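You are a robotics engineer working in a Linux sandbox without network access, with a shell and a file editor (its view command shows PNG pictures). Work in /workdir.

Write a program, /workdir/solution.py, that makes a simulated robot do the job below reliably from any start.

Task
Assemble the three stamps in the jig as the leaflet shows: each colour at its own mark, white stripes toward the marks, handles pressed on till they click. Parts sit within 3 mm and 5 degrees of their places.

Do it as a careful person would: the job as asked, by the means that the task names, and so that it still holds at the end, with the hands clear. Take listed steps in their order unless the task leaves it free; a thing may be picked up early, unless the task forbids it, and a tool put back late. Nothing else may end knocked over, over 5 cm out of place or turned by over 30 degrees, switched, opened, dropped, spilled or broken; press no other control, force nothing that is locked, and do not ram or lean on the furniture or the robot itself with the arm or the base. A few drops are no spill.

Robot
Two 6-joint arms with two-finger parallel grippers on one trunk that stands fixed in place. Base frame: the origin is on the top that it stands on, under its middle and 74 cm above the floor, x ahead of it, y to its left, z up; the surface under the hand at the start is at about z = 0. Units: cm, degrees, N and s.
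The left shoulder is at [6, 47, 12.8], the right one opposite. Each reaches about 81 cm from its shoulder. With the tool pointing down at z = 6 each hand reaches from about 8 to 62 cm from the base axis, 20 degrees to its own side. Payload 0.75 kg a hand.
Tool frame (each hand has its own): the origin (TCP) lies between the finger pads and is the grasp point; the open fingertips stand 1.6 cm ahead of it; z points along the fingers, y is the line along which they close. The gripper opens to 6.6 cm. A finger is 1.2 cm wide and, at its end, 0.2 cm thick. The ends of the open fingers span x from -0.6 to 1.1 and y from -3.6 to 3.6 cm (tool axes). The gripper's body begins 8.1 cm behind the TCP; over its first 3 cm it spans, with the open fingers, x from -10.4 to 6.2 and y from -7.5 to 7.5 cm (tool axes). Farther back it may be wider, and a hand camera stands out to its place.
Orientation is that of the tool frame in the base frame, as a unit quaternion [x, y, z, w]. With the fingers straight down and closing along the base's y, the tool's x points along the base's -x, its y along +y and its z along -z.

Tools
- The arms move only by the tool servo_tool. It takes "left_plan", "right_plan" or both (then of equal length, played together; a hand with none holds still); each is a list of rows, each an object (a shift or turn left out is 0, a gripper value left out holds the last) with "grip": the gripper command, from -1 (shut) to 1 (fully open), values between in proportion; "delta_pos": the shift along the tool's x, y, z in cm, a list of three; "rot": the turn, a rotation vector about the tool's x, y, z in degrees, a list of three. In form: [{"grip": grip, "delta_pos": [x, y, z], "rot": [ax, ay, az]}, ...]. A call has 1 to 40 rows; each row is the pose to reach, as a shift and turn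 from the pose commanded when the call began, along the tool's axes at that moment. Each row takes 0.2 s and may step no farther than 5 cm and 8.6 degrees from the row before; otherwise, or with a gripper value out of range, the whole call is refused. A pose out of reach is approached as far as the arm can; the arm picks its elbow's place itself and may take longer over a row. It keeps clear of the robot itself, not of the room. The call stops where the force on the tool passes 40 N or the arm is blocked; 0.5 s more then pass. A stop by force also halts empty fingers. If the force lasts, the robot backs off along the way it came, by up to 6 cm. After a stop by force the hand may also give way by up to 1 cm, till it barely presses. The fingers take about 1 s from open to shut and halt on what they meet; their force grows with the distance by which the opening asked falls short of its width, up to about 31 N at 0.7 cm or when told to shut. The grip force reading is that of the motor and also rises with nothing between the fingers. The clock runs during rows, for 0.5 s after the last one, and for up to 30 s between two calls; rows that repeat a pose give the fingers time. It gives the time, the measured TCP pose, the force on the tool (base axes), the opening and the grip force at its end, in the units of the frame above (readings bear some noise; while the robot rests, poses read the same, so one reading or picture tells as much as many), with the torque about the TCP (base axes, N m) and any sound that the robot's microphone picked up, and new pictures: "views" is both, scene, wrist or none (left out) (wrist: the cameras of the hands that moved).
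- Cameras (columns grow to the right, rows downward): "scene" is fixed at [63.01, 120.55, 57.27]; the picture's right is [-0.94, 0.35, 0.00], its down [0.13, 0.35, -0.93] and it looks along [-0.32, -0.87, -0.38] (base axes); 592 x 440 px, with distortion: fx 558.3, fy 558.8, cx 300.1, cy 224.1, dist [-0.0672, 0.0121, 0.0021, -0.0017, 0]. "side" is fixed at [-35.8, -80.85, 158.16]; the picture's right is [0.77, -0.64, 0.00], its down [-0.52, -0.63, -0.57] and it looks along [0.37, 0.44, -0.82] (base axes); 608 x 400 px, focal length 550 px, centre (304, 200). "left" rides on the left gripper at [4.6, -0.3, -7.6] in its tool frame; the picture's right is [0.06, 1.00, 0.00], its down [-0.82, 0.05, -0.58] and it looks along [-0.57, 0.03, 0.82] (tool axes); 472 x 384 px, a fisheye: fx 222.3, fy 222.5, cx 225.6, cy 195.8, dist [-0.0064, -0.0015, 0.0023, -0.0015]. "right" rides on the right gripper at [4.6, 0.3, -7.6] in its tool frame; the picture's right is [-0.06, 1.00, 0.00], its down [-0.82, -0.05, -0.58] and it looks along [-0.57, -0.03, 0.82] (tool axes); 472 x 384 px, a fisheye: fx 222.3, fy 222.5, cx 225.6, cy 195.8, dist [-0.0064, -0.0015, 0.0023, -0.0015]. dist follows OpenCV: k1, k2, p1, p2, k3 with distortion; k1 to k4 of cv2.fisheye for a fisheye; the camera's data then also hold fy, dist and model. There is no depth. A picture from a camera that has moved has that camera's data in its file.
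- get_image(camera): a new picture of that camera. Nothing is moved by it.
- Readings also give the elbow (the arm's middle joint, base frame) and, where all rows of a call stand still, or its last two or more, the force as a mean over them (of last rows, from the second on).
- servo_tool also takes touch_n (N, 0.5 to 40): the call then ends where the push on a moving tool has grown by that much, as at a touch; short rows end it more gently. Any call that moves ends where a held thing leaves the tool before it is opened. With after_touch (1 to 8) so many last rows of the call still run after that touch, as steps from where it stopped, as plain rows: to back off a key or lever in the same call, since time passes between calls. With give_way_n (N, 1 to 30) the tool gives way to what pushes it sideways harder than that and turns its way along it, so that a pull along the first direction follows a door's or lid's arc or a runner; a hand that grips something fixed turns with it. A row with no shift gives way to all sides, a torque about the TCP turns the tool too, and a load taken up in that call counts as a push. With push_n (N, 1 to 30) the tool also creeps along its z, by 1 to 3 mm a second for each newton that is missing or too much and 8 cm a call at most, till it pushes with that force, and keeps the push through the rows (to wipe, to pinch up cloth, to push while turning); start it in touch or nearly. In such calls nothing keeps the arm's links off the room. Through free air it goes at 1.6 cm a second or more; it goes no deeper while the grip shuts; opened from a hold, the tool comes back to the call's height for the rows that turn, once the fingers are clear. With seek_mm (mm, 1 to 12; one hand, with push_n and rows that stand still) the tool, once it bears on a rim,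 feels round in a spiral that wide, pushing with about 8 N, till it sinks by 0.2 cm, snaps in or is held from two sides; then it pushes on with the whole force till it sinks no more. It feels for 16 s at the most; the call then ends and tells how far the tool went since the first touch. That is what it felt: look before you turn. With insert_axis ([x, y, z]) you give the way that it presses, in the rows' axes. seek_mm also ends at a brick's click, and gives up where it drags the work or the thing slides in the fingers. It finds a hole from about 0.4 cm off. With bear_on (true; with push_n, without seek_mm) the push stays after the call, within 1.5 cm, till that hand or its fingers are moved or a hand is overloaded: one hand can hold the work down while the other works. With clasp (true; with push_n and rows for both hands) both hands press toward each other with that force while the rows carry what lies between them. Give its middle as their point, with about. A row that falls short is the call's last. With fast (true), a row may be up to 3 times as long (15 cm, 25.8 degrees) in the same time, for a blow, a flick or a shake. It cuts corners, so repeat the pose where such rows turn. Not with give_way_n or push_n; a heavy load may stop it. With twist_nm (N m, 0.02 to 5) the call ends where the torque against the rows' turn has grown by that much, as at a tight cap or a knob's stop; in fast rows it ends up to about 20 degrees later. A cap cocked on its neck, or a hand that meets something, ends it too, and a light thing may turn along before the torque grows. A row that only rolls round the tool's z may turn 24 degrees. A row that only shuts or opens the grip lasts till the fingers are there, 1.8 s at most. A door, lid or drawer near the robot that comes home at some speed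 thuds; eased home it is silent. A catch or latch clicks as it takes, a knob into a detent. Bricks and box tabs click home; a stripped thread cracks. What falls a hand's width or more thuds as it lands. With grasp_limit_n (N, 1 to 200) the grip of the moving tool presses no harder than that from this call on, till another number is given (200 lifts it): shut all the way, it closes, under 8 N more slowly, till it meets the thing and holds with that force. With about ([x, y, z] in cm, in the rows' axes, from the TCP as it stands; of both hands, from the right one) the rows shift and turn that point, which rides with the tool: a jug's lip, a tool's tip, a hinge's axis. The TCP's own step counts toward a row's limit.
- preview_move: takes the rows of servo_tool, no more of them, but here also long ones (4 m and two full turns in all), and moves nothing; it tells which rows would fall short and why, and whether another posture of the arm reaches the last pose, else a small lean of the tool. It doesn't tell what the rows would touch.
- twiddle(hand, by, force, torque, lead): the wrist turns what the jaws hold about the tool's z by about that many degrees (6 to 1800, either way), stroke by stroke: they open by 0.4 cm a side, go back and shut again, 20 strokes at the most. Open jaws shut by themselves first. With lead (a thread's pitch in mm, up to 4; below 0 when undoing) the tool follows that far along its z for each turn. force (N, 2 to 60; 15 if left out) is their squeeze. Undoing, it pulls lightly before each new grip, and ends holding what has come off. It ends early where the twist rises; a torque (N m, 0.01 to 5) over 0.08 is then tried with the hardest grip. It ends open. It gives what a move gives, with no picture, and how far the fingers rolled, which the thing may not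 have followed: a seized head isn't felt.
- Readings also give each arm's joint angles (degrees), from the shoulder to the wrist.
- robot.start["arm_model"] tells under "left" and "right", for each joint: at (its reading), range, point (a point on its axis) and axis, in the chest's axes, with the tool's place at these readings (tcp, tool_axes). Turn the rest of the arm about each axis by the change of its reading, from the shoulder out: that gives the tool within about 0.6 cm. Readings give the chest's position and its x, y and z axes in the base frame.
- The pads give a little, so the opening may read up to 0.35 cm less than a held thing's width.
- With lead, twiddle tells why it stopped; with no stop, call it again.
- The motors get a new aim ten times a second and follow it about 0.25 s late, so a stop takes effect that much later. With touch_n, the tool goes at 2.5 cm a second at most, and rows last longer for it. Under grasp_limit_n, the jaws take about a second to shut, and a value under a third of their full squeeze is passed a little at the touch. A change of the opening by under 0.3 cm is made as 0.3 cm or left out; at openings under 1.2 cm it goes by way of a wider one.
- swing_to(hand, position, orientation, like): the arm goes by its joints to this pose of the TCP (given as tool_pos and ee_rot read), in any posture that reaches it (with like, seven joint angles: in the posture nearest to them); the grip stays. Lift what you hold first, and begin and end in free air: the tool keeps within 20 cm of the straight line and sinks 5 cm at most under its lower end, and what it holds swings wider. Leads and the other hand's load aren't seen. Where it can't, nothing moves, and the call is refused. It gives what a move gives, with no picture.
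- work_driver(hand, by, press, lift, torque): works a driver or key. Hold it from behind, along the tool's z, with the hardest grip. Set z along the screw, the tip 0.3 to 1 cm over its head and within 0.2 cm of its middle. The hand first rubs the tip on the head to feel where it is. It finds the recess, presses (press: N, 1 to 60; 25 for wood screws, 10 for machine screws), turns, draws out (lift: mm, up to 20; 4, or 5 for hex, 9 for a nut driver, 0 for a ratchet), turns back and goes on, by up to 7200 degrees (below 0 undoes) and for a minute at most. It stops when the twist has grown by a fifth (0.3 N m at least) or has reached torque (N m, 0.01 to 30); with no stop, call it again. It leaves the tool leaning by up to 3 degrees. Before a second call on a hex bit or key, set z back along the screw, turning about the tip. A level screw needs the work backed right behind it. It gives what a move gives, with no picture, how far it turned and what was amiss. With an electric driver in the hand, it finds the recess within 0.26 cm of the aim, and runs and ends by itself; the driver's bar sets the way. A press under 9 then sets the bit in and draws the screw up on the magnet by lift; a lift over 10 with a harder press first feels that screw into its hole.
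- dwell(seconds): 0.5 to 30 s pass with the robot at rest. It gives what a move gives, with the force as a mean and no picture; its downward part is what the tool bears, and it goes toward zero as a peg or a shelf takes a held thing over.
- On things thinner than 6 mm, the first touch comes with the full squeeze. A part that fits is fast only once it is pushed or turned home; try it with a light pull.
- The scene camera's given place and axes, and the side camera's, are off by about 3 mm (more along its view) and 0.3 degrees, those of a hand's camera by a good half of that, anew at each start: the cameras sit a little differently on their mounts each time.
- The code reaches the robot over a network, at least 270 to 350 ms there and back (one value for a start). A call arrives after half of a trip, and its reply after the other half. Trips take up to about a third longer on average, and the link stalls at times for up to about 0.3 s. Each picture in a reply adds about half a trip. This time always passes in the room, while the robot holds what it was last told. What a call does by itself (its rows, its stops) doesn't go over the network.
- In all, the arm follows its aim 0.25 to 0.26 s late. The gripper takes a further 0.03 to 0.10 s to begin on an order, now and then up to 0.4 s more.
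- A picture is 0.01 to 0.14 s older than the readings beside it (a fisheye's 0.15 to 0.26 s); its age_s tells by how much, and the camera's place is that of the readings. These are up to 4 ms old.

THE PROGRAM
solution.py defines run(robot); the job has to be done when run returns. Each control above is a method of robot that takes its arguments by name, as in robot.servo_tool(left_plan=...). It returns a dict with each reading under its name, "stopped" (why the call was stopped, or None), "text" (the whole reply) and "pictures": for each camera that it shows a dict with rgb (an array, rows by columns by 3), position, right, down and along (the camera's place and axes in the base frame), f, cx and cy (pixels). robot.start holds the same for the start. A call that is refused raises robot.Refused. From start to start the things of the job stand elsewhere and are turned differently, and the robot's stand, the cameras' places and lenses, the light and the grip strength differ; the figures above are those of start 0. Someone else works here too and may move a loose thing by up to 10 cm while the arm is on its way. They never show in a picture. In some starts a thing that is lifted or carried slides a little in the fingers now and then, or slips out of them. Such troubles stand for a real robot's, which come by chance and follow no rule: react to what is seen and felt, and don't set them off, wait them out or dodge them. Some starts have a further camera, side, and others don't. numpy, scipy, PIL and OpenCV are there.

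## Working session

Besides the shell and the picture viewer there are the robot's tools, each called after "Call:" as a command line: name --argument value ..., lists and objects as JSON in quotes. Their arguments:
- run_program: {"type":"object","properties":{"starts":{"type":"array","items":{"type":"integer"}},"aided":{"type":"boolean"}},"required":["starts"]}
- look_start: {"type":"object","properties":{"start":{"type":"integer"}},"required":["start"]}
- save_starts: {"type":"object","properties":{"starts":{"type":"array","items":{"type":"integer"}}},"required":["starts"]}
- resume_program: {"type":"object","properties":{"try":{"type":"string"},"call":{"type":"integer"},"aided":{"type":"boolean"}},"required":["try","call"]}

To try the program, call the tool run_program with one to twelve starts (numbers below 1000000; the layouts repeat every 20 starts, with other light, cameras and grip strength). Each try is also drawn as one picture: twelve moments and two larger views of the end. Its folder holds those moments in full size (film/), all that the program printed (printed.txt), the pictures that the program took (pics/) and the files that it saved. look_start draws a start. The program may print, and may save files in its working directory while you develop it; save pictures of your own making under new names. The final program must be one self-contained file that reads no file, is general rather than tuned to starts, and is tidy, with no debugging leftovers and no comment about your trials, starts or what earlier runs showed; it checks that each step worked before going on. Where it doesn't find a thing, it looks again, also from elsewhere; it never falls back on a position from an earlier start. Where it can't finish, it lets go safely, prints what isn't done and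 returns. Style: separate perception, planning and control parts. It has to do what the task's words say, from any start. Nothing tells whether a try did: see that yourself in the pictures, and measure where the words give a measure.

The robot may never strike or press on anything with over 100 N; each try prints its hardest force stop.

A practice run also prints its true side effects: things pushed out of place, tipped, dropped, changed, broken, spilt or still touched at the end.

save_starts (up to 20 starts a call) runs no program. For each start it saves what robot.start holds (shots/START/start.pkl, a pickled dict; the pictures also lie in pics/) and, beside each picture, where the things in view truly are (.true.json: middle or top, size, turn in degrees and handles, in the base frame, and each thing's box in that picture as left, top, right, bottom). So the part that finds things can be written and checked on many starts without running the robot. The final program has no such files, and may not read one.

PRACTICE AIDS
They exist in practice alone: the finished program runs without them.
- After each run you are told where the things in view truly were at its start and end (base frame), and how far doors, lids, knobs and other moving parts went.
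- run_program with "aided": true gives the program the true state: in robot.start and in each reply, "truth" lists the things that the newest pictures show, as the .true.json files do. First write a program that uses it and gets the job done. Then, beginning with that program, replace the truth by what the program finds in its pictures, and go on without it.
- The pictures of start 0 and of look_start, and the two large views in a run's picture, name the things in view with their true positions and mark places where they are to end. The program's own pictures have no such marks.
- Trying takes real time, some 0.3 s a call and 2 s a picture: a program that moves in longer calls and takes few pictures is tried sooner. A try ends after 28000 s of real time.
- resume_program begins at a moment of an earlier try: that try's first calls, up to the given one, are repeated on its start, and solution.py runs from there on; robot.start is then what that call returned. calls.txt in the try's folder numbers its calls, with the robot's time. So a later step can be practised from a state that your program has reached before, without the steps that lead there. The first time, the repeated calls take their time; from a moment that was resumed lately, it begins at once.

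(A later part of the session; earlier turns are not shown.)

```bash
cd /workdir && Q=1 python st.py 033 | cut -c1-170; ls -la runs/033_start265 runs/033_start268; grep -B14 -A12 "TROUBLE" runs/033_start271/notes.txt | cut -c1-210 | grep -v "stops so far: 1, the hardest at 40 N$"
```

```text
033_start270 {'take': 19, 'sunk': 12, 'stroke': 62, 'staged': 6} 
    c415 p114 TROUBLE the blue handle is no longer under the hand [19.98 -36.65 6.92]
033_start271 {'take': 21, 'sunk': 15, 'stroke': 64, 'staged': 9} 
    c575 p153 TROUBLE stopped in row 3 (right hand): the force on the tool passed its limit at 40 N (the readings 
033_start274 {'take': 19, 'sunk': 13, 'stroke': 80, 'staged': 7}
033_start275 {'take': 20, 'sunk': 12, 'stroke': 46, 'staged': 7} 
    c126 slid cover [ 0.08 -0.01 -0.45  0.02  1.65] 
    c176 p47 TROUBLE the part left the fingers [33.90 17.33 9.75] 
    c247 p65 TROUBLE the part left the fingers [25.34 16.35 10.46]
033_start277 {'take': 19, 'sunk': 13, 'stroke': 57, 'staged': 7} 
    c410 slid housing [-0.04 -0.01 -0.39 -0.02  0.07]
033_start279 {'take': 20, 'sunk': 13, 'stroke': 47, 'staged': 7} 
    c327 p91 TROUBLE the housing is no longer under the hand [38.98 -29.40 4.71]
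runs/033_start265:
total 136
drwxr-xr-x   4 agent agent  4096 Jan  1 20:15 .
drwxr-xr-x 132 agent agent  4096 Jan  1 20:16 ..
drwxr-xr-x   2 agent agent 20480 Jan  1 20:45 .link
drwxr-xr-x   2 agent agent 12288 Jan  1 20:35 pics
-rw-r--r--   1 agent agent     0 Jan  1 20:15 printed.txt
-rw-r--r--   1 agent agent 96234 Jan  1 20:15 solution.py

runs/033_start268:
total 152
drwxr-xr-x   4 agent agent  4096 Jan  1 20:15 .
drwxr-xr-x 132 agent agent  4096 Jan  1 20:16 ..
drwxr-xr-x   2 agent agent 32768 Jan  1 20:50 .link
drwxr-xr-x   2 agent agent 12288 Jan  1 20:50 pics
-rw-r--r--   1 agent agent     0 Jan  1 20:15 printed.txt
-rw-r--r--   1 agent agent 96234 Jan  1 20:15 solution.py
c548 p148 held [-0.22 -0.01 -2.40 0.00 0.46 0.12] 0.89
c548 p148   misfit [0.10 -0.12 0.58 -0.05 0.15 -0.16]
c549 p148   misfit [0.08 -0.04 0.61 0.07 0.16 0.19]
c550 p148   misfit [0.03 -0.03 0.58 0.07 -0.07 0.19]
c551 p149 held [-0.22 -0.01 -2.40 0.01 0.46 0.12] 0.87
c551 p149   misfit [0.01 -0.03 0.52 -0.03 -0.20 0.31]
c553 p150 held [-0.22 -0.01 -2.40 0.01 0.47 0.12] 0.87
c553 p150 sunk -0.18 [0.08 0.04 0.82 0.37 -0.53 0.27] [1.90 3.50 5.00]
c555 p151 held [-0.22 -0.01 -2.40 0.01 0.47 0.13] 0.86
c555 p151 in [0.09 0.02 0.01 0.50 -0.66 0.19] [5.70 8.40 11.60]
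c559 p152 seat [0.08 0.01 0.07 -0.05 1.48 -0.02] 0.85 0.88
c574 p153 TEXT heard: snap
c574 p153 press 7 [34.85 -2.38 8.27] [-4.70 -8.80 16.00] [snap]
c575 p153 TEXT stops so far: 1, the hardest at 40 N | stopped in row 3 (right hand): the force on the tool passed its limit at 40 N (the readings are from after the stop); the commanded pose is now the measured
c575 p153 TROUBLE stopped in row 3 (right hand): the force on the tool passed its limit at 40 N (the readings are from after the stop); the commanded pose is now the measured one [34.80 -2.39 8.36]
c582 p154 take red handle 2 left 0 True 0.49 o/p/s 0 0 1.50 [14.61 -0.83 0.37] 1.40
```

```bash
cd /workdir && for d in runs/033_start*; do n=$(ls $d/pics 2>/dev/null | grep -c png); l=$(ls -t $d/pics | grep png | head -1); echo $d $n $l $(stat -c %y $d/pics/$l | cut -c12-19) $(ls $d | tr '\n' ' '); done; free -g; nproc
```

```text
runs/033_start265 104 000_left.png 00:00:00 pics printed.txt solution.py
runs/033_start268 124 000_left.png 00:00:00 pics printed.txt solution.py
runs/033_start270 157 000_left.png 00:00:00 calls.txt film film.png log.pkl notes.txt pics printed.txt solution.py
runs/033_start271 178 000_left.png 00:00:00 calls.txt film film.png log.pkl notes.txt pics printed.txt solution.py
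runs/033_start272 126 000_left.png 00:00:00 pics printed.txt solution.py
runs/033_start273 129 000_left.png 00:00:00 pics printed.txt solution.py
runs/033_start274 166 000_left.png 00:00:00 calls.txt film film.png log.pkl notes.txt pics printed.txt solution.py
runs/033_start275 159 000_left.png 00:00:00 calls.txt film film.png log.pkl notes.txt pics printed.txt solution.py
runs/033_start276 129 000_left.png 00:00:00 pics printed.txt solution.py
runs/033_start277 160 000_left.png 00:00:00 calls.txt film film.png log.pkl notes.txt pics printed.txt solution.py
runs/033_start278 108 000_left.png 00:00:00 pics printed.txt solution.py
runs/033_start279 161 000_left.png 00:00:00 calls.txt film film.png log.pkl notes.txt pics printed.txt solution.py
               total        used        free      shared  buff/cache   available
Mem:               3           0           3           0           0           3
Swap:              0           0           0
2
```

```bash
cd /workdir && ls && cat mk.sh && wc -l src/*.py && ls runs | tail -30 && free -m && nproc
```

```text
__pycache__
an1.py
an2.py
an3.py
an4.py
an5.py
an6.py
cal_fing.py
cal_jig.py
cal_parts.py
cal_parts2.py
dev.py
dump.py
e1.py
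ed.py
exp1.py
exp2.py
exp3.py
exp4.py
exp5.py
exp6.py
fing.py
kin.py
kin0.py
lay.py
mk.sh
models.py
mont.py
pics
ro.py
rot.py
runs
shots
show.py
solution.py
solution_v2.py
solution_v3.py
src
src_v1
src_v2
src_v3
src_v3_pre
src_v4
st.py
start0
t1.py
t2.py
t3.py
t_dbg.py
t_det.py
t_det2.py
t_drum.py
t_fal2.py
t_fal3.py
t_fall.py
t_held.py
t_mast.py
t_onjig.py
t_plan.py
t_roll.py
t_top.py
tail.py
tr.py
true0.pkl
true5.pkl
v
vis0.py
cd /workdir; if [ "$1" = final ]; then cat src/*.py | grep -v "^ *note(" > solution.py; else cat src/*.py tail.py > solution.py; fi; python -m py_compile solution.py
   81 src/a_geom.py
  200 src/b_shapes.py
  216 src/c_fit.py
  371 src/d_find.py
  189 src/e_plan.py
  290 src/f_arm.py
  589 src/g_job.py
 1936 total
027_start205
027_start208
028_start201
028_start204
028_start206
029_start202
029_start204
029_start206
029_start207
030_start202
030_start204
030_start206
031_start202
031_start206
032_start202
032_start204
032_start206
032_start210
033_start265
033_start268
033_start270
033_start271
033_start272
033_start273
033_start274
033_start275
033_start276
033_start277
033_start278
033_start279
               total        used        free      shared  buff/cache   available
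Mem:            3984         344        3564          13         301        3639
Swap:              0           0           0
2
```

```bash
cd /workdir && cat src/a*.py src/b*.py
```

```text
import contextlib
import functools
import itertools
import re
from dataclasses import dataclass

import cv2
import numpy as np
from scipy import ndimage
from scipy.spatial.transform import Rotation

# ---------------------------------------------------------------- geometry
# Poses are 4 x 4 matrices, lengths are in cm.

DOWN = np.diag([-1.0, 1.0, -1.0])        # the hand straight down, its camera toward the robot


def pose(position=(0, 0, 0), rotation=None):
    result = np.eye(4)
    result[:3, 3] = position
    if rotation is not None:
        result[:3, :3] = rotation
    return result


def turn(vector):
    """Rotation matrix of a rotation vector in degrees."""
    return cv2.Rodrigues(np.radians(np.asarray(vector, float)))[0]


def turn_vector(rotation):
    return Rotation.from_matrix(rotation[:3, :3]).as_rotvec(degrees=True)


def flat(x, y, z, yaw=0.0):
    return pose((x, y, z), turn((0, 0, yaw)))


def raised(T, height):
    return pose((0, 0, height)) @ T


def inverse(T):
    return pose(-T[:3, :3].T @ T[:3, 3], T[:3, :3].T)


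def apply(T, points):
    return np.asarray(points, float) @ T[:3, :3].T + T[:3, 3]


def step(vector):
    """Pose of a shift (cm) and a rotation vector (degrees)."""
    return pose(vector[:3], turn(vector[3:6]))


def difference(start, end):
    """The step from one pose to another, in the axes of the first."""
    between = inverse(start) @ end
    return np.r_[between[:3, 3], turn_vector(between)]


def yaw_of(T):
    return np.degrees(np.arctan2(T[1, 0] - T[0, 1], T[0, 0] + T[1, 1]))


def tilt_of(T):
    return np.degrees(np.arccos(np.clip(T[2, 2], -1, 1)))


def wrap(angle):
    return (angle + 180) % 360 - 180


def unit(vectors):
    vectors = np.asarray(vectors, float)
    return vectors / np.maximum(np.linalg.norm(vectors, axis=-1, keepdims=True), 1e-9)


def norm(vector):
    return float(np.linalg.norm(vector))


# ------------------------------------------------------- shapes of the things
# A thing's frame has its origin in the middle of its underside, z up, y along
# its length, and its stripe (the jig: its marks) toward -x.

NOTHING, GREY, SHADE, WHITE, DARK, HOLE, RED, GREEN, BLUE, FINGER = range(10)
COLOURS = {RED: "red", GREEN: "green", BLUE: "blue"}


class Shape:
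    """Convex solids, each of one material, and the edges that may show in a picture."""

    def __init__(self):
        self.solids = []
        self.edges = []

    def add(self, lower, upper, material, rims=(True, True), uprights=True):
        """Adds the solid between two anticlockwise rings of corners."""
        lower, upper = np.asarray(lower, float), np.asarray(upper, float)
        sides = unit(np.cross(np.roll(lower, -1, 0) - lower, upper - lower))
        normals = np.vstack([sides, (0, 0, -1), (0, 0, 1)])
        corners = np.vstack([lower, upper])
        middle = corners.mean(0)
        radius = np.linalg.norm(corners - middle, axis=1).max()
        self.solids.append((normals, (corners @ normals.T).max(0), material, middle, radius))
        for ring, shown in zip((lower, upper), rims):
            if shown:
                self.outline(ring)
        if uprights:
            self.edges += list(zip(lower, upper))

    def moved(self, T):
        shape = Shape()
        for normals, offsets, material, middle, radius in self.solids:
            normals = normals @ T[:3, :3].T
            shape.solids.append((normals, offsets + normals @ T[:3, 3], material, apply(T, middle), radius))
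        shape.edges = list(apply(T, self.edges))
        return shape

    def outline(self, ring):
        self.edges += list(zip(ring, np.roll(ring, -1, 0)))

    def box(self, width, length, bottom, top, material, at=(0, 0), radius=0.0, edges=True):
        self.add(ring(width, length, bottom, at, radius), ring(width, length, top, at, radius),
                 material, (edges, edges), edges)

    def patch(self, corners, material):
        """A flat print on an upward face."""
        self.add(corners, corners + (0, 0, 0.01), material, (False, True), False)

    def walls(self, width, length, thickness, bottom, top, material, at=(0, 0), edges=True):
        for side in (-1, 1):
            self.box(thickness, length, bottom, top, material, edges=False,
                     at=(at[0] + side * (width - thickness) / 2, at[1]))
            self.box(width, thickness, bottom, top, material, edges=False,
                     at=(at[0], at[1] + side * (length - thickness) / 2))
        for inset in (0, 2 * thickness) if edges else ():
            lower, upper = (ring(width - inset, length - inset, z, at) for z in (bottom, top))
            self.outline(lower)
            self.outline(upper)
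            self.edges += list(zip(lower, upper))


def ring(width, length, z, at=(0, 0), radius=0.0):
    """Corners of a rectangle, rounded if it has a radius."""
    corners = []
    for quarter, (sx, sy) in enumerate(((1, 1), (-1, 1), (-1, -1), (1, -1))):
        for angle in np.radians(90 * quarter + np.linspace(0, 90, 4 if radius > 0.3 else 2 if radius else 1)):
            corners.append((at[0] + sx * (width / 2 - radius) + radius * np.cos(angle),
                            at[1] + sy * (length / 2 - radius) + radius * np.sin(angle), z))
    return np.array(corners)


def circle(diameter, z, at, corners=10):
    angles = np.arange(corners) * 2 * np.pi / corners
    return np.c_[at[0] + diameter / 2 * np.cos(angles), at[1] + diameter / 2 * np.sin(angles),
                 np.full(corners, z)]


@dataclass(frozen=True)
class Kind:
    name: str
    width: float
    length: float
    height: float            # of its body
    top: float               # of its highest point
    striped: bool
    tips: float              # how far above its underside the fingertips grip it
    entry: float = 0.0       # height of its underside where it first meets its seat ...
    seat: float = 0.0        # ... and where it rests, both above the table
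    play: float = 0.0        # how far beside the middle of its seat it can rest
    fallen: "Kind" = None    # a part that does not stand upright is a kind of its own: what it really is, ...
    spin: int = 0            # ... how far it is turned about its z, ...
    tip: int = 0             # ... and then tipped about y

    @property
    def upright(self):
        return self.fallen or self

    @property
    def frame(self):
        """The upright part's frame in this kind's."""
        rotation = turn((0, self.tip, 0)) @ turn((0, 0, self.spin))
        return pose((0, 0, self.height / 2), rotation) @ pose((0, 0, -self.upright.height / 2))


COVER = Kind("dust cover", 3.4, 5.6, 1.5, 1.5, False, 0.65, 1.9, 1.42, 0.22)
DIE = Kind("die holder", 2.66, 4.87, 2.55, 4.11, True, 1.5, 2.85, 1.62, 0.33)
HOUSING = Kind("housing", 3.39, 5.6, 1.81, 1.81, False, 0.65, 4.17, 2.92, 0.33)
HANDLE = Kind("handle", 3.19, 5.6, 2.19, 2.19, True, 0.8, 5.73, 4.73, 0.42)
LAYERS = (COVER, DIE, HOUSING, HANDLE)

JIG_WIDTH, JIG_LENGTH, PLATE_TOP = 8.62, 25.4, 1.42
POCKET_X, MARK_X, PITCH = 0.82, -2.98, 8.2
MARK_WIDTH, MARK_LENGTH = 1.4, 5.2
POST_Y = 1.11


@functools.cache
def tipped(kind, spin, tip):
    """The kind of a part that lies on its side or end (tip 90), or further over."""
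    if not tip:
        return kind
    width, length, height = np.abs(turn((0, tip, 0)) @ turn((0, 0, spin))) @ (kind.width, kind.length, kind.height)
    return Kind(f"fallen {kind.name}", width, length, height, height, kind.striped and tip < 180, height / 2 - 0.15,
                fallen=kind, spin=spin, tip=tip)


def fallen_kinds(kind):
    """The ways in which a part can come to rest; a die holder that is further over leans on its posts."""
    sides = [(spin, 90) for spin in ((0, 180, 90, -90) if kind.striped else (0, 90))]
    further = [(spin, 127) for spin, _ in sides] if kind is DIE else [(0, 180)]
    return [tipped(kind, *way) for way in sides + further]


@functools.cache
def part_shape(kind, colour):
    shape = Shape()
    if kind.fallen is COVER:
        shape.box(kind.width, kind.length, 0, kind.height, SHADE)
        shape.box(kind.width, kind.length, kind.height, kind.height + 0.0005, WHITE, edges=False)
    elif kind.fallen is HOUSING:
        shape.box(kind.width, kind.length, 0, kind.height, DARK)
    elif kind.fallen:
        shape = part_shape(kind.fallen, colour).moved(kind.frame)
    elif kind is COVER:
        shape.walls(kind.width, kind.length, 0.28, 0, kind.height, SHADE)
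        shape.walls(kind.width, kind.length, 0.28, kind.height, kind.height + 0.005, WHITE, edges=False)
        shape.box(kind.width - 0.1, kind.length - 0.1, 0, 0.2, SHADE, edges=False)
    elif kind is DIE:
        shape.box(kind.width, kind.length, 0, kind.height, colour)
        shape.box(0.51, 4.07, 1.89, 2.62, WHITE, at=(-1.15, 0))
        shape.box(2.2, 4.4, -0.01, 0, DARK, edges=False)
        for at in ((0, -POST_Y), (0, POST_Y)):
            shape.add(circle(0.7, kind.height, at), circle(0.7, 3.8, at), GREY)
            shape.add(circle(0.7, 3.8, at), circle(0.54, kind.top, at), GREY, (False, True))
    elif kind is HOUSING:
        shape.box(kind.width, kind.length, 0, kind.height, DARK)
        for at in ((0, -POST_Y), (0, POST_Y)):
            shape.patch(circle(0.83, kind.height, at, 12), HOLE)
    else:
        shape.box(kind.width, kind.length, 0, kind.height, colour, radius=0.68)
        shape.box(0.54, 4.07, 1.56, 2.2, WHITE, at=(-1.36, 0))
        shape.patch(ring(1.85, 4.27, kind.height, (0.25, 0)), WHITE)
    return shape


@functools.cache
def jig_shape(colours):
    """The jig, with the colours of its marks in the order of rising y."""
    shape = Shape()
    shape.box(JIG_WIDTH, JIG_LENGTH, 0, PLATE_TOP, GREY)
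    for y, colour in zip((-PITCH, 0, PITCH), colours):
        shape.walls(4.3, 6.5, 0.355, PLATE_TOP, COVER.entry, DARK, (POCKET_X, y))
        shape.patch(ring(MARK_WIDTH, MARK_LENGTH, PLATE_TOP, (MARK_X, y)), colour)
    return shape


FINGERTIPS, FINGER_X = 1.66, 0.37        # the middle of the fingers' ends, along the tool's z and x


def finger_section(z):
    """Where a finger begins and ends along the tool's x, and how thick it is."""
    return np.array([-0.12, 0.86, 0.2]) + (FINGERTIPS - z) * np.array([-0.17, 0.195, 0.45])


def finger_shape(gap):
    """The two fingers in the tool's frame; its edges are the outline that the hand's camera sees of their ends."""
    shape = Shape()
    for side in (-1, 1):
        rings = [ring(last - first, thickness, z, ((first + last) / 2, side * (gap + thickness) / 2))
                 for z, (first, last, thickness) in ((FINGERTIPS, finger_section(FINGERTIPS)), (-1, finger_section(-1)),
                                                     (-2.7, finger_section(-2.7)), (-2.7, (-1.5, 2.0, 6.5)),
                                                     (-7, (-3.2, 3.2, 6.5)))]
        shape.add(rings[2], rings[0], FINGER, (False, False), False)
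        shape.add(rings[4], rings[3], FINGER, (False, False), False)
        inner_far, inner_near, outer_near = (2, 3, 0) if side > 0 else (1, 0, 3)
        shape.edges += [(rings[0][inner_far], rings[1][inner_far]), (rings[0][inner_far], rings[0][inner_near]),
                        (rings[0][outer_near], rings[1][outer_near])]
    return shape
```

```bash
cd /workdir && cat src/c*.py src/d*.py | head -c 29500
```

```text
# ---------------------------------------------------------------- perception


def camera_pose(picture):
    axes = np.array([picture["right"], picture["down"], picture["along"]]).T
    return pose(picture["position"], Rotation.from_matrix(axes).as_matrix())


class View:
    """A picture from a hand's fisheye camera."""

    IMAGE_CIRCLE = 238.0

    def __init__(self, picture, tool, mount, gap):
        self.image = picture["rgb"].astype(np.float32)
        self.focal = np.array([picture["f"], picture.get("fy", picture["f"])])
        self.centre = np.array([picture["cx"], picture["cy"]])
        self.distortion = np.r_[1.0, picture["dist"]][::-1]
        self.tool, self.pose, self.gap = tool, tool @ mount, gap
        self.fingers = (finger_shape(gap), inverse(mount))

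    def project(self, points):
        """Pixels of points in the camera's frame."""
        aside = np.maximum(np.hypot(points[..., 0], points[..., 1]), 1e-9)
        angle = np.arctan2(aside, points[..., 2])
        radius = angle * np.polyval(self.distortion, angle ** 2)
        return points[..., :2] * (radius / aside)[..., None] * self.focal + self.centre

    def rays(self, pixels):
        offset = (pixels - self.centre) / self.focal
        angle = radius = np.maximum(np.linalg.norm(offset, axis=-1), 1e-9)
        for _ in range(4):
            angle = radius / np.polyval(self.distortion, np.minimum(angle, 1.4) ** 2)
        return np.concatenate([offset * (np.sin(angle) / radius)[..., None], np.cos(angle)[..., None]], -1)

    def contains(self, pixels, margin=0.0):
        size = np.array(self.image.shape[1::-1]) - 1
        return (np.all((pixels >= margin) & (pixels <= size - margin), axis=-1)
                & (np.linalg.norm(pixels - self.centre, axis=-1) < self.IMAGE_CIRCLE - margin))

    def shows(self, points):
        """Whether points of the base frame are in the picture, and not behind the fingers."""
        placed = apply(inverse(self.pose), points)
        hidden = cast(unit(placed).reshape(-1, 3), [self.fingers])[1].reshape(placed.shape[:-1]) == FINGER
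        return self.contains(self.project(placed), 2) & ~hidden & (unit(placed)[..., 1] < 0.45)

    def slant(self, point):
        """Angle between the line of sight to a point and the vertical."""
        return np.degrees(np.arccos(unit(self.pose[:3, 3] - point)[2]))

    def colours(self, pixels):
        table = pixels.astype(np.float32).reshape(len(pixels), -1, 2)
        return cv2.remap(self.image, table, None, cv2.INTER_LINEAR).reshape(*pixels.shape[:-1], 3)


def likeness(colours, material):
    """How much colours look like a material; a clear edge makes a step of about 0.5."""
    r, g, b = colours[..., 0], colours[..., 1], colours[..., 2]
    peak = np.maximum(np.maximum(r, g), b) + 20
    if material == RED:
        return np.clip(np.minimum(r - g, r - 2 * g + b) / peak, 0, 1)
    if material == GREEN:
        return np.clip(np.minimum(g - r, 4 * (g - b)) / peak, 0, 1)
    if material == BLUE:
        return np.clip(np.minimum(b - r, 2 * (b - g)) / peak, 0, 1)
    if material in (WHITE, SHADE):
        white = np.minimum(np.minimum(r, g), b)
        return white / 170 + 0.25 * (white / 255) ** 10
    brightness = np.log((r + g + b) / 3 + 25)
    return -0.7 * brightness if material in (DARK, HOLE, FINGER) else brightness


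def cast(rays, scene):
    """Distance, material, normal and owner of what each ray meets first.

    The scene is a list of shapes with their poses in the camera's frame."""
    distance = np.full(len(rays), np.inf)
    material = np.full(len(rays), NOTHING)
    normal = np.zeros((len(rays), 3))
    owner = np.full(len(rays), -1)
    for index, (shape, T) in enumerate(scene):
        eye, local = inverse(T)[:3, 3], rays @ T[:3, :3]
        for normals, offsets, stuff, middle, radius in shape.solids:
            away = middle - eye
            near = np.nonzero(away @ away - (local @ away) ** 2 < radius ** 2)[0]
            if not len(near):
                continue
            slope = local[near] @ normals.T
            slope[np.abs(slope) < 1e-9] = 1e-9
            reach = (offsets - normals @ eye) / slope
            entries = np.where(slope < 0, reach, -np.inf)
            entry = entries.max(1)
            hit = (entry < np.where(slope > 0, reach, np.inf).min(1)) & (entry > 0) & (entry < distance[near])
            near = near[hit]
            distance[near], material[near], owner[near] = entry[hit], stuff, index
            normal[near] = normals[entries[hit].argmax(1)] @ T[:3, :3].T
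    return distance, material, normal, owner


@dataclass
class Probes:
    """Points on the visible edges of a shape, and how each edge should look."""
    points: np.ndarray       # in the shape's frame
    pixels: np.ndarray
    across: np.ndarray       # unit vector in the picture, away from the telling material
    telling: np.ndarray      # the material that marks the edge (GREY: the brighter side)
    weight: np.ndarray
    span: np.ndarray         # length of edge that the point stands for, in pixels
    source: np.ndarray


def probe_edges(view, shape, T, others, reach, spacing):
    """Leaves out what is hidden, and where an edge of another thing lies within reach (pixels)."""
    starts, ends = np.array(shape.edges).transpose(1, 0, 2)
    lengths = np.linalg.norm(view.project(apply(T, ends)) - view.project(apply(T, starts)), axis=1)
    counts = np.where(lengths < 2, 0, np.clip(np.round(lengths / spacing), 1, 40)).astype(int)
    edge = np.repeat(np.arange(len(counts)), counts)
    share = (np.arange(len(edge)) - np.repeat(np.cumsum(counts) - counts, counts) + 0.5) / counts[edge]
    points = starts[edge] + share[:, None] * (ends - starts)[edge]
    placed = apply(T, points)
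    pixels = view.project(placed)
    along = unit(view.project(apply(T, points + 0.01 * unit(ends - starts)[edge])) - pixels)
    across = along[:, ::-1] * (1, -1)
    beside = pixels + np.array([-2.0, -0.03, 0.03, 2.0, -reach - 2, reach + 2])[:, None, None] * across
    hits = cast(view.rays(beside).reshape(-1, 3), [(shape, T)] + others)
    distance, material, normal, owner = (h.reshape(6, len(points), *h.shape[1:]) for h in hits)
    alone = ((owner[4:] == 0) | (owner[[0, 3]] == 0) | (material[4:] == material[[0, 3]])).all(0)
    depth = np.linalg.norm(placed, axis=1)
    touching = (np.abs(distance[1:3] - depth) < 0.12) & (owner[1:3] == 0)
    stuff = np.where(material == SHADE, WHITE, material)
    shown = (touching.any(0) & (distance[1:3] > depth - 0.12).all(0) & alone
             & ((material[:4] != FINGER) | (owner[:4] == 0)).all(0)
             & (stuff[0] == stuff[1]) & (stuff[2] == stuff[3]) & view.contains(pixels, 5))
    fold = material[1] == material[2]
    upward = normal @ T[:3, 2]
    with np.errstate(invalid="ignore"):
        lighter = upward[1] - upward[2] + 0.4 * np.clip(np.nan_to_num(distance[2] - distance[1]), -1, 1)
    wide = (np.abs(upward[0] - upward[1]) < 0.3) & (np.abs(upward[2] - upward[3]) < 0.3)
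    shown &= ~fold | ((np.abs(lighter) > 0.3) & wide)
    first = np.where(fold, lighter > 0, material[1] > material[2])
    telling = np.where(fold, GREY, np.maximum(material[1], material[2]))
    span = lengths[edge] / counts[edge]
    weight = np.where(telling <= SHADE, 0.3, np.where(stuff[1] == stuff[2], 0.5, 1.0)) * np.minimum(span / spacing, 1)
    across = across * np.where(first, 1, -1)[:, None]
    return Probes(*(a[shown] for a in (points, pixels, across, telling, weight, span, np.c_[edge, share])))


def find_edges(view, probes, reach):
    """Offset of the real edge from each probe, in pixels, and how clear it is (0 to 1)."""
    offsets = np.arange(-reach - 3, reach + 3.01, 0.5)
    along = probes.across[:, ::-1] * (1, -1) * probes.span[:, None]
    pixels = (probes.pixels[:, None, None] + offsets[:, None, None] * probes.across[:, None, None]
              + np.linspace(-0.4, 0.4, 5)[:, None] * along[:, None, None])
    profiles = view.colours(pixels).mean(2)
    alike = np.zeros(profiles.shape[:2])
    for material in np.unique(probes.telling):
        rows = probes.telling == material
        alike[rows] = likeness(profiles[rows], material)
    drop = alike[:, 3:-9] - alike[:, 9:-3]
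    shaded = probes.telling == SHADE
    drop[shaded] = np.linalg.norm(profiles[shaded, 3:-9] - profiles[shaded, 9:-3], axis=2) / 300
    middle = offsets[6:-6]
    drop *= view.contains(probes.pixels[:, None] + middle[:, None] * probes.across[:, None], 2)
    best = (np.minimum(drop, 0.3 + 0.2 * drop) * np.exp(-0.4 * (middle / reach) ** 2)).argmax(1)
    rows = np.arange(len(best))[:, None]
    clear = np.clip((drop[rows[:, 0], best] - 0.03) / 0.12, 0, 1)
    found = middle[best]
    for _ in range(3):
        index = np.clip(np.round((found - offsets[0]) * 2).astype(int), 5, len(offsets) - 6)
        window = index[:, None] + np.arange(-5, 6)
        local = profiles[rows, window]
        change = local[:, 1:3].mean(1) - local[:, -3:-1].mean(1)
        slope = np.einsum("nkc,nc->nk", local[:, :-1] - local[:, 1:], change)
        slope = np.maximum(slope - 0.3 * slope[:, 2:-2].max(1, keepdims=True), 0) + 1e-9
        places = offsets[window[:, :-1]] + 0.25
        slope *= np.exp(-0.5 * ((places - found[:, None]) / 1.5) ** 2)
        found = (slope * places).sum(1) / slope.sum(1)
    return found, clear


@dataclass
class Fit:
    pose: np.ndarray         # in the camera's frame
    support: float = 0.0     # share of the expected edges that lie where the pose puts them
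    amount: float = 0.0      # weighted number of such edge points


def fit_pose(view, shape, T, others=(), reaches=(8, 5, 3, 2), prior=None, spacing=7.0):
    """Moves a shape till its edges lie on those of the picture.

    prior is a pose with its standard deviations along the shape's own axes."""
    expected, sigma = prior or (T, (3, 3, 3, 15, 15, 30))
    stiffness = 1 / np.asarray(sigma, float) ** 2
    fit = Fit(T)
    for reach in reaches:
        probes = probe_edges(view, shape, T, list(others), reach, spacing)
        if len(probes.points) < 8:
            continue
        found, clear = find_edges(view, probes, reach)
        targets = probes.pixels + found[:, None] * probes.across
        arms = np.radians(np.cross(np.eye(3)[:, None], probes.points))
        motions = np.concatenate([np.broadcast_to(np.eye(3)[:, None], arms.shape), arms])
        for scale in np.geomspace(reach, max(0.6, reach / 4), 4):
            pixels = view.project(apply(T, probes.points))
            misses = ((targets - pixels) * probes.across).sum(1)
            shifted = view.project(apply(T, probes.points + 1e-3 * motions))
            jacobian = ((shifted - pixels) * probes.across).sum(2).T / 1e-3
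            weights = probes.weight * clear / (1 + (misses / scale) ** 2) ** 2 / max(0.8, reach / 3) ** 2
            normal = jacobian.T @ (weights[:, None] * jacobian) + np.diag(stiffness)
            move = np.linalg.solve(normal, jacobian.T @ (weights * misses) + stiffness * difference(T, expected))
            T = T @ step(move)
        agree = probes.weight * clear * np.exp(-0.5 * ((misses - jacobian @ move) / 0.9) ** 2)
        fit = Fit(T, agree.sum() / probes.weight.sum(), agree.sum())
    return fit



@dataclass(eq=False)
class Part:
    kind: Kind
    colour: int              # WHITE and DARK for covers and housings
    pose: np.ndarray         # in the base frame
    support: float = 0.0

    @property
    def shape(self):
        return part_shape(self.kind, self.colour)

    @property
    def name(self):
        return f"{COLOURS[self.colour]} {self.kind.name}" if self.colour in COLOURS else self.kind.name

    @property
    def middle(self):
        return apply(self.pose, (0, 0, self.kind.height / 2))


@dataclass
class Jig:
    colours: tuple
    pose: np.ndarray

    @property
    def shape(self):
        return jig_shape(self.colours)


def fit_thing(view, thing, start=None, others=(), reaches=(8, 5, 3, 2), sigma=(3, 3, 1, 8, 8, 30)):
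    """fit_pose for a part or the jig, with all poses in the base frame."""
    to_camera = inverse(view.pose)
    T = to_camera @ (thing.pose if start is None else start)
    scene = [view.fingers] + [(other.shape, to_camera @ other.pose) for other in others]
    fit = fit_pose(view, thing.shape, T, scene, reaches, (T, sigma))
    fit.pose = view.pose @ fit.pose
    return fit


def find_mount(view):
    """The camera's exact pose on the hand, from the outline of the fingers; None if that does not show."""
    shape, T = view.fingers
    fit = fit_pose(view, shape, T, (), (12, 8, 5, 3, 2), (T, (0.3, 0.3, 0.3, 0.1, 0.1, 0.2)), 4.0)
    return inverse(fit.pose) if fit.support > 0.6 else None


class PlanView:
    """A picture laid flat on a level plane, to search it for rectangles."""

    SCALE = 4                # pixels per cm
    SLANT = 0.95             # tangent of the flattest line of sight

    def __init__(self, view, height):
        half = int(self.SCALE * self.SLANT * (view.pose[2, 3] - height))
        self.size = 2 * half + 1
        self.origin = view.pose[:2, 3] - half / self.SCALE
        grid = np.stack(np.meshgrid(*[np.arange(self.size)] * 2), -1)
        points = np.dstack([self.origin + grid / self.SCALE, np.full(grid.shape[:2], height)])
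        pixels = view.project(apply(inverse(view.pose), points))
        self.image = view.colours(pixels)
        self.valid = view.shows(points) & (np.linalg.norm(grid - half, axis=2) < half)

    def map_of(self, material):
        alike = likeness(self.image, material).astype(np.float32)
        alike[~self.valid] = np.median(alike[self.valid])
        return alike

    def peaks(self, values, score, least, count):
        """x, y and yaw of the best places for a pattern; score rates it where it runs along the columns."""
        middle, size = ((self.size - 1) / 2,) * 2, (self.size, self.size)
        yaws, scores = range(0, 180, 10), []
        for yaw in yaws:
            turning = cv2.getRotationMatrix2D(middle, yaw, 1)
            turned = cv2.warpAffine(values, turning, size, borderMode=cv2.BORDER_REPLICATE)
            scores.append(cv2.warpAffine(score(turned), turning, size, flags=cv2.INTER_LINEAR | cv2.WARP_INVERSE_MAP))
        best = ndimage.gaussian_filter(np.max(scores, axis=0), 0.5) * self.valid
        found = np.argwhere((best > least) & (best == ndimage.maximum_filter(best, 4 * self.SCALE + 1)))
        return [(*(self.origin + np.array([column, row]) / self.SCALE),
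                 yaws[np.argmax([layer[row, column] for layer in scores])])
                for row, column in sorted(found, key=lambda place: -best[tuple(place)])[:count]]

    def rectangles(self, material, width, length, count):
        """Rectangles that look more like the material than what lies round them."""
        alike = self.map_of(material)
        if material in COLOURS:
            disc = cv2.getStructuringElement(cv2.MORPH_ELLIPSE, (3 * self.SCALE + 1,) * 2)
            alike = cv2.morphologyEx(np.minimum(alike, 0.3), cv2.MORPH_CLOSE, disc)
        across, along = (int(self.SCALE * side / 2) for side in (width, length))

        def contrast(values):
            beside, beyond = cv2.blur(values, (3, 2 * along + 1)), cv2.blur(values, (2 * across + 1, 3))
            around = np.sort([np.roll(beside, side * (across + 3), 1) for side in (-1, 1)]
                             + [np.roll(beyond, side * (along + 3), 0) for side in (-1, 1)], axis=0)
            return cv2.blur(values, (2 * across + 1, 2 * along + 1)) - (around[2] + around[3]) / 2

        return self.peaks(alike, contrast, 0.04, count)

    def outlines(self, colour, width, length, count):
        """Rectangles of about some colour that have edges all round, however faint."""
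        across, along = (round(self.SCALE * side / 2) for side in (width, length))
        alike = self.map_of(colour)
        inside = np.clip((alike - np.median(alike)) / 0.05, 0, 1)

        def edginess(values):
            sides = []
            for axis, half, size in ((1, across, (1, 2 * along - 1)), (0, along, (2 * across - 1, 1))):
                slope = np.clip(np.roll(values[..., 0], 1, axis) - np.roll(values[..., 0], -1, axis), -0.1, 0.1)
                edge = ndimage.maximum_filter1d(np.abs(cv2.blur(slope, size)), 3, axis)
                sides += [np.roll(edge, side * half, axis) for side in (-1, 1)]
            return (np.mean(sides, 0) + np.min(sides, 0)) * cv2.blur(values[..., 1], (2 * across - 1, 2 * along - 1))

        return self.peaks(np.dstack([alike, inside]), edginess, 0.03, count)

    def hole_pairs(self, count):
        dark = ndimage.gaussian_filter(self.map_of(HOLE), 0.5)
        spots = cv2.dilate(cv2.morphologyEx(dark, cv2.MORPH_TOPHAT, np.ones((7, 7))), np.ones((2, 2)))
        apart = round(POST_Y * self.SCALE)
        return self.peaks(spots, lambda values: np.minimum(np.roll(values, apart, 0), np.roll(values, -apart, 0))
                          - values, 0.12, count)

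    def part_places(self, colour):
        """Where parts of some colour may be."""
        if colour == DARK:
            return self.hole_pairs(5) + self.rectangles(DARK, 3.4, 5.6, 4)
        return self.rectangles(WHITE, 3.4, 5.6, 6) if colour == WHITE else self.rectangles(colour, 3.3, 5.5, 3)


def find_jig(view):
    """The jig, known by three marks of different colours in a row; None if it does not show."""
    plan = PlanView(view, PLATE_TOP)
    marks = {colour: [np.array(found[:2]) for found in plan.rectangles(colour, MARK_WIDTH, MARK_LENGTH, 3)]
             for colour in COLOURS}
    best, most = None, 0
    for colours in itertools.permutations(COLOURS):
        for first, middle, last in itertools.product(*(marks[colour] for colour in colours)):
            if abs(norm(last - first) - 2 * PITCH) < 2.5 and norm((first + last) / 2 - middle) < 1.2:
                yaw = np.degrees(np.arctan2(*(last - first)[::-1])) - 90
                jig = Jig(colours, flat(*(first + middle + last) / 3, 0, yaw) @ flat(-MARK_X, 0, 0))
                fit = fit_thing(view, jig, reaches=(12, 8, 5, 3, 2), sigma=(3, 3, 2, 4, 4, 10))
                if fit.support > 0.5 and fit.amount > most:
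                    best, most = Jig(colours, fit.pose), fit.amount
    return best


def surface(view, part, others):
    """Colours of the pixels where a part should show, and its materials there."""
    to_camera = inverse(view.pose)
    corners = view.project(apply(to_camera @ part.pose, np.reshape(part.shape.edges, (-1, 3))))
    pixels = np.stack(np.meshgrid(*np.linspace(corners.min(0), corners.max(0), 36).T), -1).reshape(-1, 2)
    scene = [(thing.shape, to_camera @ thing.pose) for thing in (part, *others)] + [view.fingers]
    _, material, _, owner = cast(view.rays(pixels), scene)
    own = (owner == 0) & view.contains(pixels, 2)
    return view.colours(pixels)[own], material[own]


def resemblance(view, part, others=(), strict=False):
    """Share of a part's pixels that have the colour that they should have.

    If strict, it is less where a housing's holes are missing, or a fallen cover's face is not even."""
    colours, material = surface(view, part, others)
    if len(material) < 100:
        return 0.0
    if part.colour in COLOURS:
        alike, painted = likeness(colours, part.colour), material == part.colour
        return np.mean((alike > np.clip(0.4 * np.percentile(alike, 75), 0.05, 0.15)) == painted)
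    light = colours.mean(1)
    plain = np.ptp(colours, axis=1) < 0.3 * light + 15
    if part.kind.fallen is COVER and (material == WHITE).any():
        face = light[material == WHITE]
        even = np.abs(face - np.median(face)) < (0.03 if strict else 0.2) * np.median(face) + 3
        return np.mean(plain & ((light > 70) | (not strict))) * np.mean(even & (face > 70))
    if part.colour == WHITE:
        return np.mean(plain & (light > 70))
    open_holes = (material == HOLE).any() and np.median(light[material == HOLE]) < 0.75 * np.median(light)
    return np.mean(plain & (light < 180)) * (0.5 if strict and part.kind is HOUSING and not open_holes else 1.0)


def identify(view, kinds, colour, place, others):
    """The part that best explains a rectangle of some colour, at a place on a surface."""
    reach = np.clip(130 / (view.pose[2, 3] - place[2, 3] - 2), 4, 10)
    trials = []
    for kind in kinds:
        for turned, rolled in itertools.product((0, 180) if kind.striped else (0,), (0, -14, 14)):
            start = place @ flat(0, 0, 0.3 + kind.height / 2, turned) @ step((0, 0, 0, 0, rolled, 0))
            part = Part(kind, colour, start @ flat(0, 0, -kind.height / 2))
            fit = fit_thing(view, part, None, others, (reach, 0.6 * reach, 0.35 * reach), (2, 2, 0.6, 6, 6, 20))
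            part.pose = fit.pose
            part.support = fit.support * resemblance(view, part, others, strict=True)
            trials.append(part)
    part = max(trials, key=lambda trial: trial.support)
    fit = fit_thing(view, part, None, others, (3, 2))
    part.pose = fit.pose
    part.support = fit.support * resemblance(view, part, others, strict=True) * min(1, fit.amount / 13)
    return part


def find_parts(view, known):
    """The loose parts that lie on the table or on a board under the camera, apart from the known things."""
    plan = PlanView(view, 1.8)
    parts = []
    for colour in (*COLOURS, DARK, WHITE):
        kinds = {DARK: (HOUSING,), WHITE: (COVER,)}.get(colour, (DIE, HANDLE))
        for x, y, yaw in plan.part_places(colour):
            if not any(covers(thing, (x, y)) for thing in [*known, *parts]):
                part = identify(view, kinds, colour, flat(x, y, 0, yaw), [*known, *parts])
                if part.support > 0.4:
                    parts.append(part)
    return parts


def find_on_jig(view, kind, colour, jig, built):
    """A given part that lies anywhere on the jig, or on what is built there; in a list, if one shows."""
    places = [jig.pose @ flat(POCKET_X + x, pocket + y, kind.seat, 0) for pocket in (-PITCH, 0, PITCH)
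              for x, y in ((0, 0), (-1, 0), (1, 0), (0, -1), (0, 1))]
    for level in (PLATE_TOP, kind.entry):
        plan = PlanView(view, level + kind.height)
        places += [flat(x, y, level - 0.3, yaw) for x, y, yaw in plan.part_places(colour)]
    trials = [identify(view, (kind,), colour, place, [jig, *built]) for place in places
              if covers(jig, place[:3, 3]) and view.slant(place[:3, 3]) < 35]
    found = [part for part in trials if part.support > 0.55 and part.middle[2] > PLATE_TOP
             and not any(old.kind is kind and norm(old.middle - part.middle) < 1.2 for old in built)]
    return sorted(found, key=lambda part: part.support)[-1:]


def with_fallen(view, parts, dropped, jig, built):
    """Adds parts like a dropped one that lie on a side or upside down; they replace what explains them worse."""
    def others(place):
        return [jig, *built, *(part for part in parts if not covers(part, place))]

    def trials():
        if dropped.kind.fallen and view.shows(dropped.middle):
            track(view, expected, others(expected.middle))
            yield expected
        for kind in (*fallen_kinds(dropped.kind.upright), dropped.kind.upright):
            starts = [flat(aside, 0, 0) for aside in ((0,) if dropped.colour in COLOURS else (0, -1.2, 1.2))]
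            starts += [flat(0, 0, 0, 90)] if abs(kind.width - kind.length) < 1.1 else []
            for x, y, yaw in PlanView(view, kind.height + 0.5).outlines(dropped.colour, kind.width, kind.length, 4):
                place = flat(x, y, PLATE_TOP if covers(jig, (x, y)) else 0, yaw)
                if norm(dropped.middle[:2] - (x, y)) < 25 and not any(covers(part, (x, y)) for part in built):
                    for start in starts:
                        yield identify(view, (kind,), dropped.colour, place @ start, others((x, y)))

    def rating(part):
        return part.support + (0.1 * (part is expected) - 0.007 * tilt_of(part.pose) if part.kind.fallen else 0.15)

    expected = Part(dropped.kind, dropped.colour, dropped.pose)
    for trial in trials():
        rivals = [part for part in parts if covers(part, trial.middle) or covers(trial, part.middle)]
        if trial.support > 0.55 and rating(trial) > max([0.55, *map(rating, rivals)]):
            keep_above(view, trial, jig.pose[2, 3])
            parts = [part for part in parts if part not in rivals] + [trial]
    return parts


def covers(thing, place):
    """Whether a place lies within the outline of a part or of the jig."""
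    size = (JIG_WIDTH, JIG_LENGTH) if isinstance(thing, Jig) else (thing.kind.width + 1, thing.kind.length + 1)
    return bool(np.all(np.abs(apply(inverse(thing.pose), (*place[:2], 1.5))[:2]) < np.array(size) / 2))


def levelled(part):
    """A part's pose, set level if it leans less than the fit can tell."""
    if tilt_of(part.pose) > 4.5:
        return part.pose
    return flat(*part.middle, yaw_of(part.pose)) @ flat(0, 0, -part.kind.height / 2)


def keep_above(view, part, table):
    """Brings a fallen part up along the line of sight if its fit lies below the table: a shiny rim may not show."""
    sight = part.middle - view.pose[:3, 3]
    if part.kind.fallen:
        part.pose = pose(sight / sight[2] * max(0, table - 0.2 - part.pose[2, 3])) @ part.pose


def refit(view, part, others, starts, sigma):
    """Renews a part's pose from the best of some starts near it."""
    reach = np.clip(90 / norm(part.middle - view.pose[:3, 3]), 4, 8)
    centred = part.pose @ flat(0, 0, part.kind.height / 2)
    trials = []
    for start in starts:
        start = centred @ step(start) @ flat(0, 0, -part.kind.height / 2)
        fit = fit_thing(view, part, start, others, (reach, 0.6 * reach, 3, 2), sigma)
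        trials.append((fit.support * resemblance(view, Part(part.kind, part.colour, fit.pose), others), fit.pose))
    part.support, part.pose = max(trials, key=lambda trial: trial[0])


def hold_to(view, part, others, sigma):
    """Renews a part's pose within narrow bounds."""
    fit = fit_thing(view, part, None, others, (3, 2, 2), sigma)
    part.pose = fit.pose
    part.support = fit.support * resemblance(view, part, others)


def track(view, part, others, spreads=(0.4,)):
    """Follows a resting part into a new view; spreads are how far off it may be (cm)."""
    shifts = [(0, 0)] + [shift for far in spreads for shift in ((far, 0), (-far, 0), (0, far), (0, -far))]
    refit(view, part, others, [(x, y, 0, 0, 0, 0) for x, y in shifts], (0.6, 0.6, 0.4, 3, 3, 5))


def track_held(view, part, others):
    """Follows a part in the fingers. It can slide only along them and tip about the line between them.

    A change is believed only where the picture speaks clearly for it."""
    crosswise = abs(view.tool[:3, 1] @ part.pose[:3, 0]) > 0.7
    axes = [1, 0, 2, 4, 3, 5] if crosswise else slice(None)
    kept, crept, slid = (Part(part.kind, part.colour, part.pose) for _ in range(3))
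    hold_to(view, kept, others, np.array([0.03, 0.02, 0.005, 0.1, 0.05, 0.2])[axes])
    hold_to(view, crept, others, np.array([0.08, 0.03, 0.08, 0.3, 1.0, 0.3])[axes])
    starts = np.array([(0, 0, 0, 0, 0, 0), (0.35, 0, 0, 0, 0, 0), (-0.35, 0, 0, 0, 0, 0), (0, 0, -0.45, 0, 0, 0),
                       (0, 0, 0.45, 0, 0, 0), (0, 0, 0, 0, 10, 0), (0, 0, 0, 0, -10, 0)])
    if crept.support < 0.8:
        refit(view, slid, others, starts[:, axes], np.array([0.5, 0.05, 0.5, 0.5, 8, 0.5])[axes])
    doubt = 0.08 if part.kind is COVER else 0.02
    trials = {kept: 0, crept: doubt, slid: 0.12 + 1.5 * doubt}
    part.pose = max(trials, key=lambda trial: trial.support - trials[trial]).pose
    part.support = max(trial.support for trial in trials)


def fit_jig(view, jig, stacked, others):
    """Fits the jig in a close view; stacked are the parts in it, with poses in its frame."""
    def starts():
        yield jig.pose
        if found := find_jig(view):
            yield found.pose
        for x, y in ((0.8, 0), (-0.8, 0), (0, 0.8), (0, -0.8), (0, 1.6), (0, -1.6), (1.6, 0), (-1.6, 0)):
            yield jig.pose @ flat(x, y, 0)

    fits = []
    for start in starts():
        fit = Fit(start)
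        for reaches in ((12, 8, 5), (3, 2)):
            hiding = [Part(part.kind, part.colour, fit.pose @ part.pose) for part in stacked]
            fit = fit_thing(view, jig, fit.pose, hiding + list(others), reaches, (2, 2, 1, 3, 3, 5))
        fits.append(fit)
        if fit.support > 0.75:
            break
    note("jigfits", [fit.support for fit in fits], difference(jig.pose, fit.pose)) if len(fits) > 1 else None
    return max(fits, key=lambda fit: fit.support)


def offset_from_seat(view, part, others):
    """How far a part lies from the pose that it should rest in; None if it is not seated there."""
    seat, settled = part.pose, Part(part.kind, part.colour, part.pose)
    track(view, part, others)
    hold_to(view, settled, others, (0.1, 0.1, 0.01, 0.1, 0.1, 1.5))
    miss = difference(seat, part.pose)
    note("seat", miss, settled.support, part.support)
    if part.support > 0.4 and norm(miss[:2]) < part.kind.play and abs(miss[2]) < 0.3 and norm(miss[3:]) < 5:
        return miss
    miss = difference(seat, settled.pose)
    return miss if settled.support > max(0.4, part.support - 0.12) else None


def refit_stack(view, jig, stack, others):
    """Renews the places of the parts in one pocket, which have some play there; whether the uppermost shows."""
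    placed = [Part(part.kind, part.colour, jig
```

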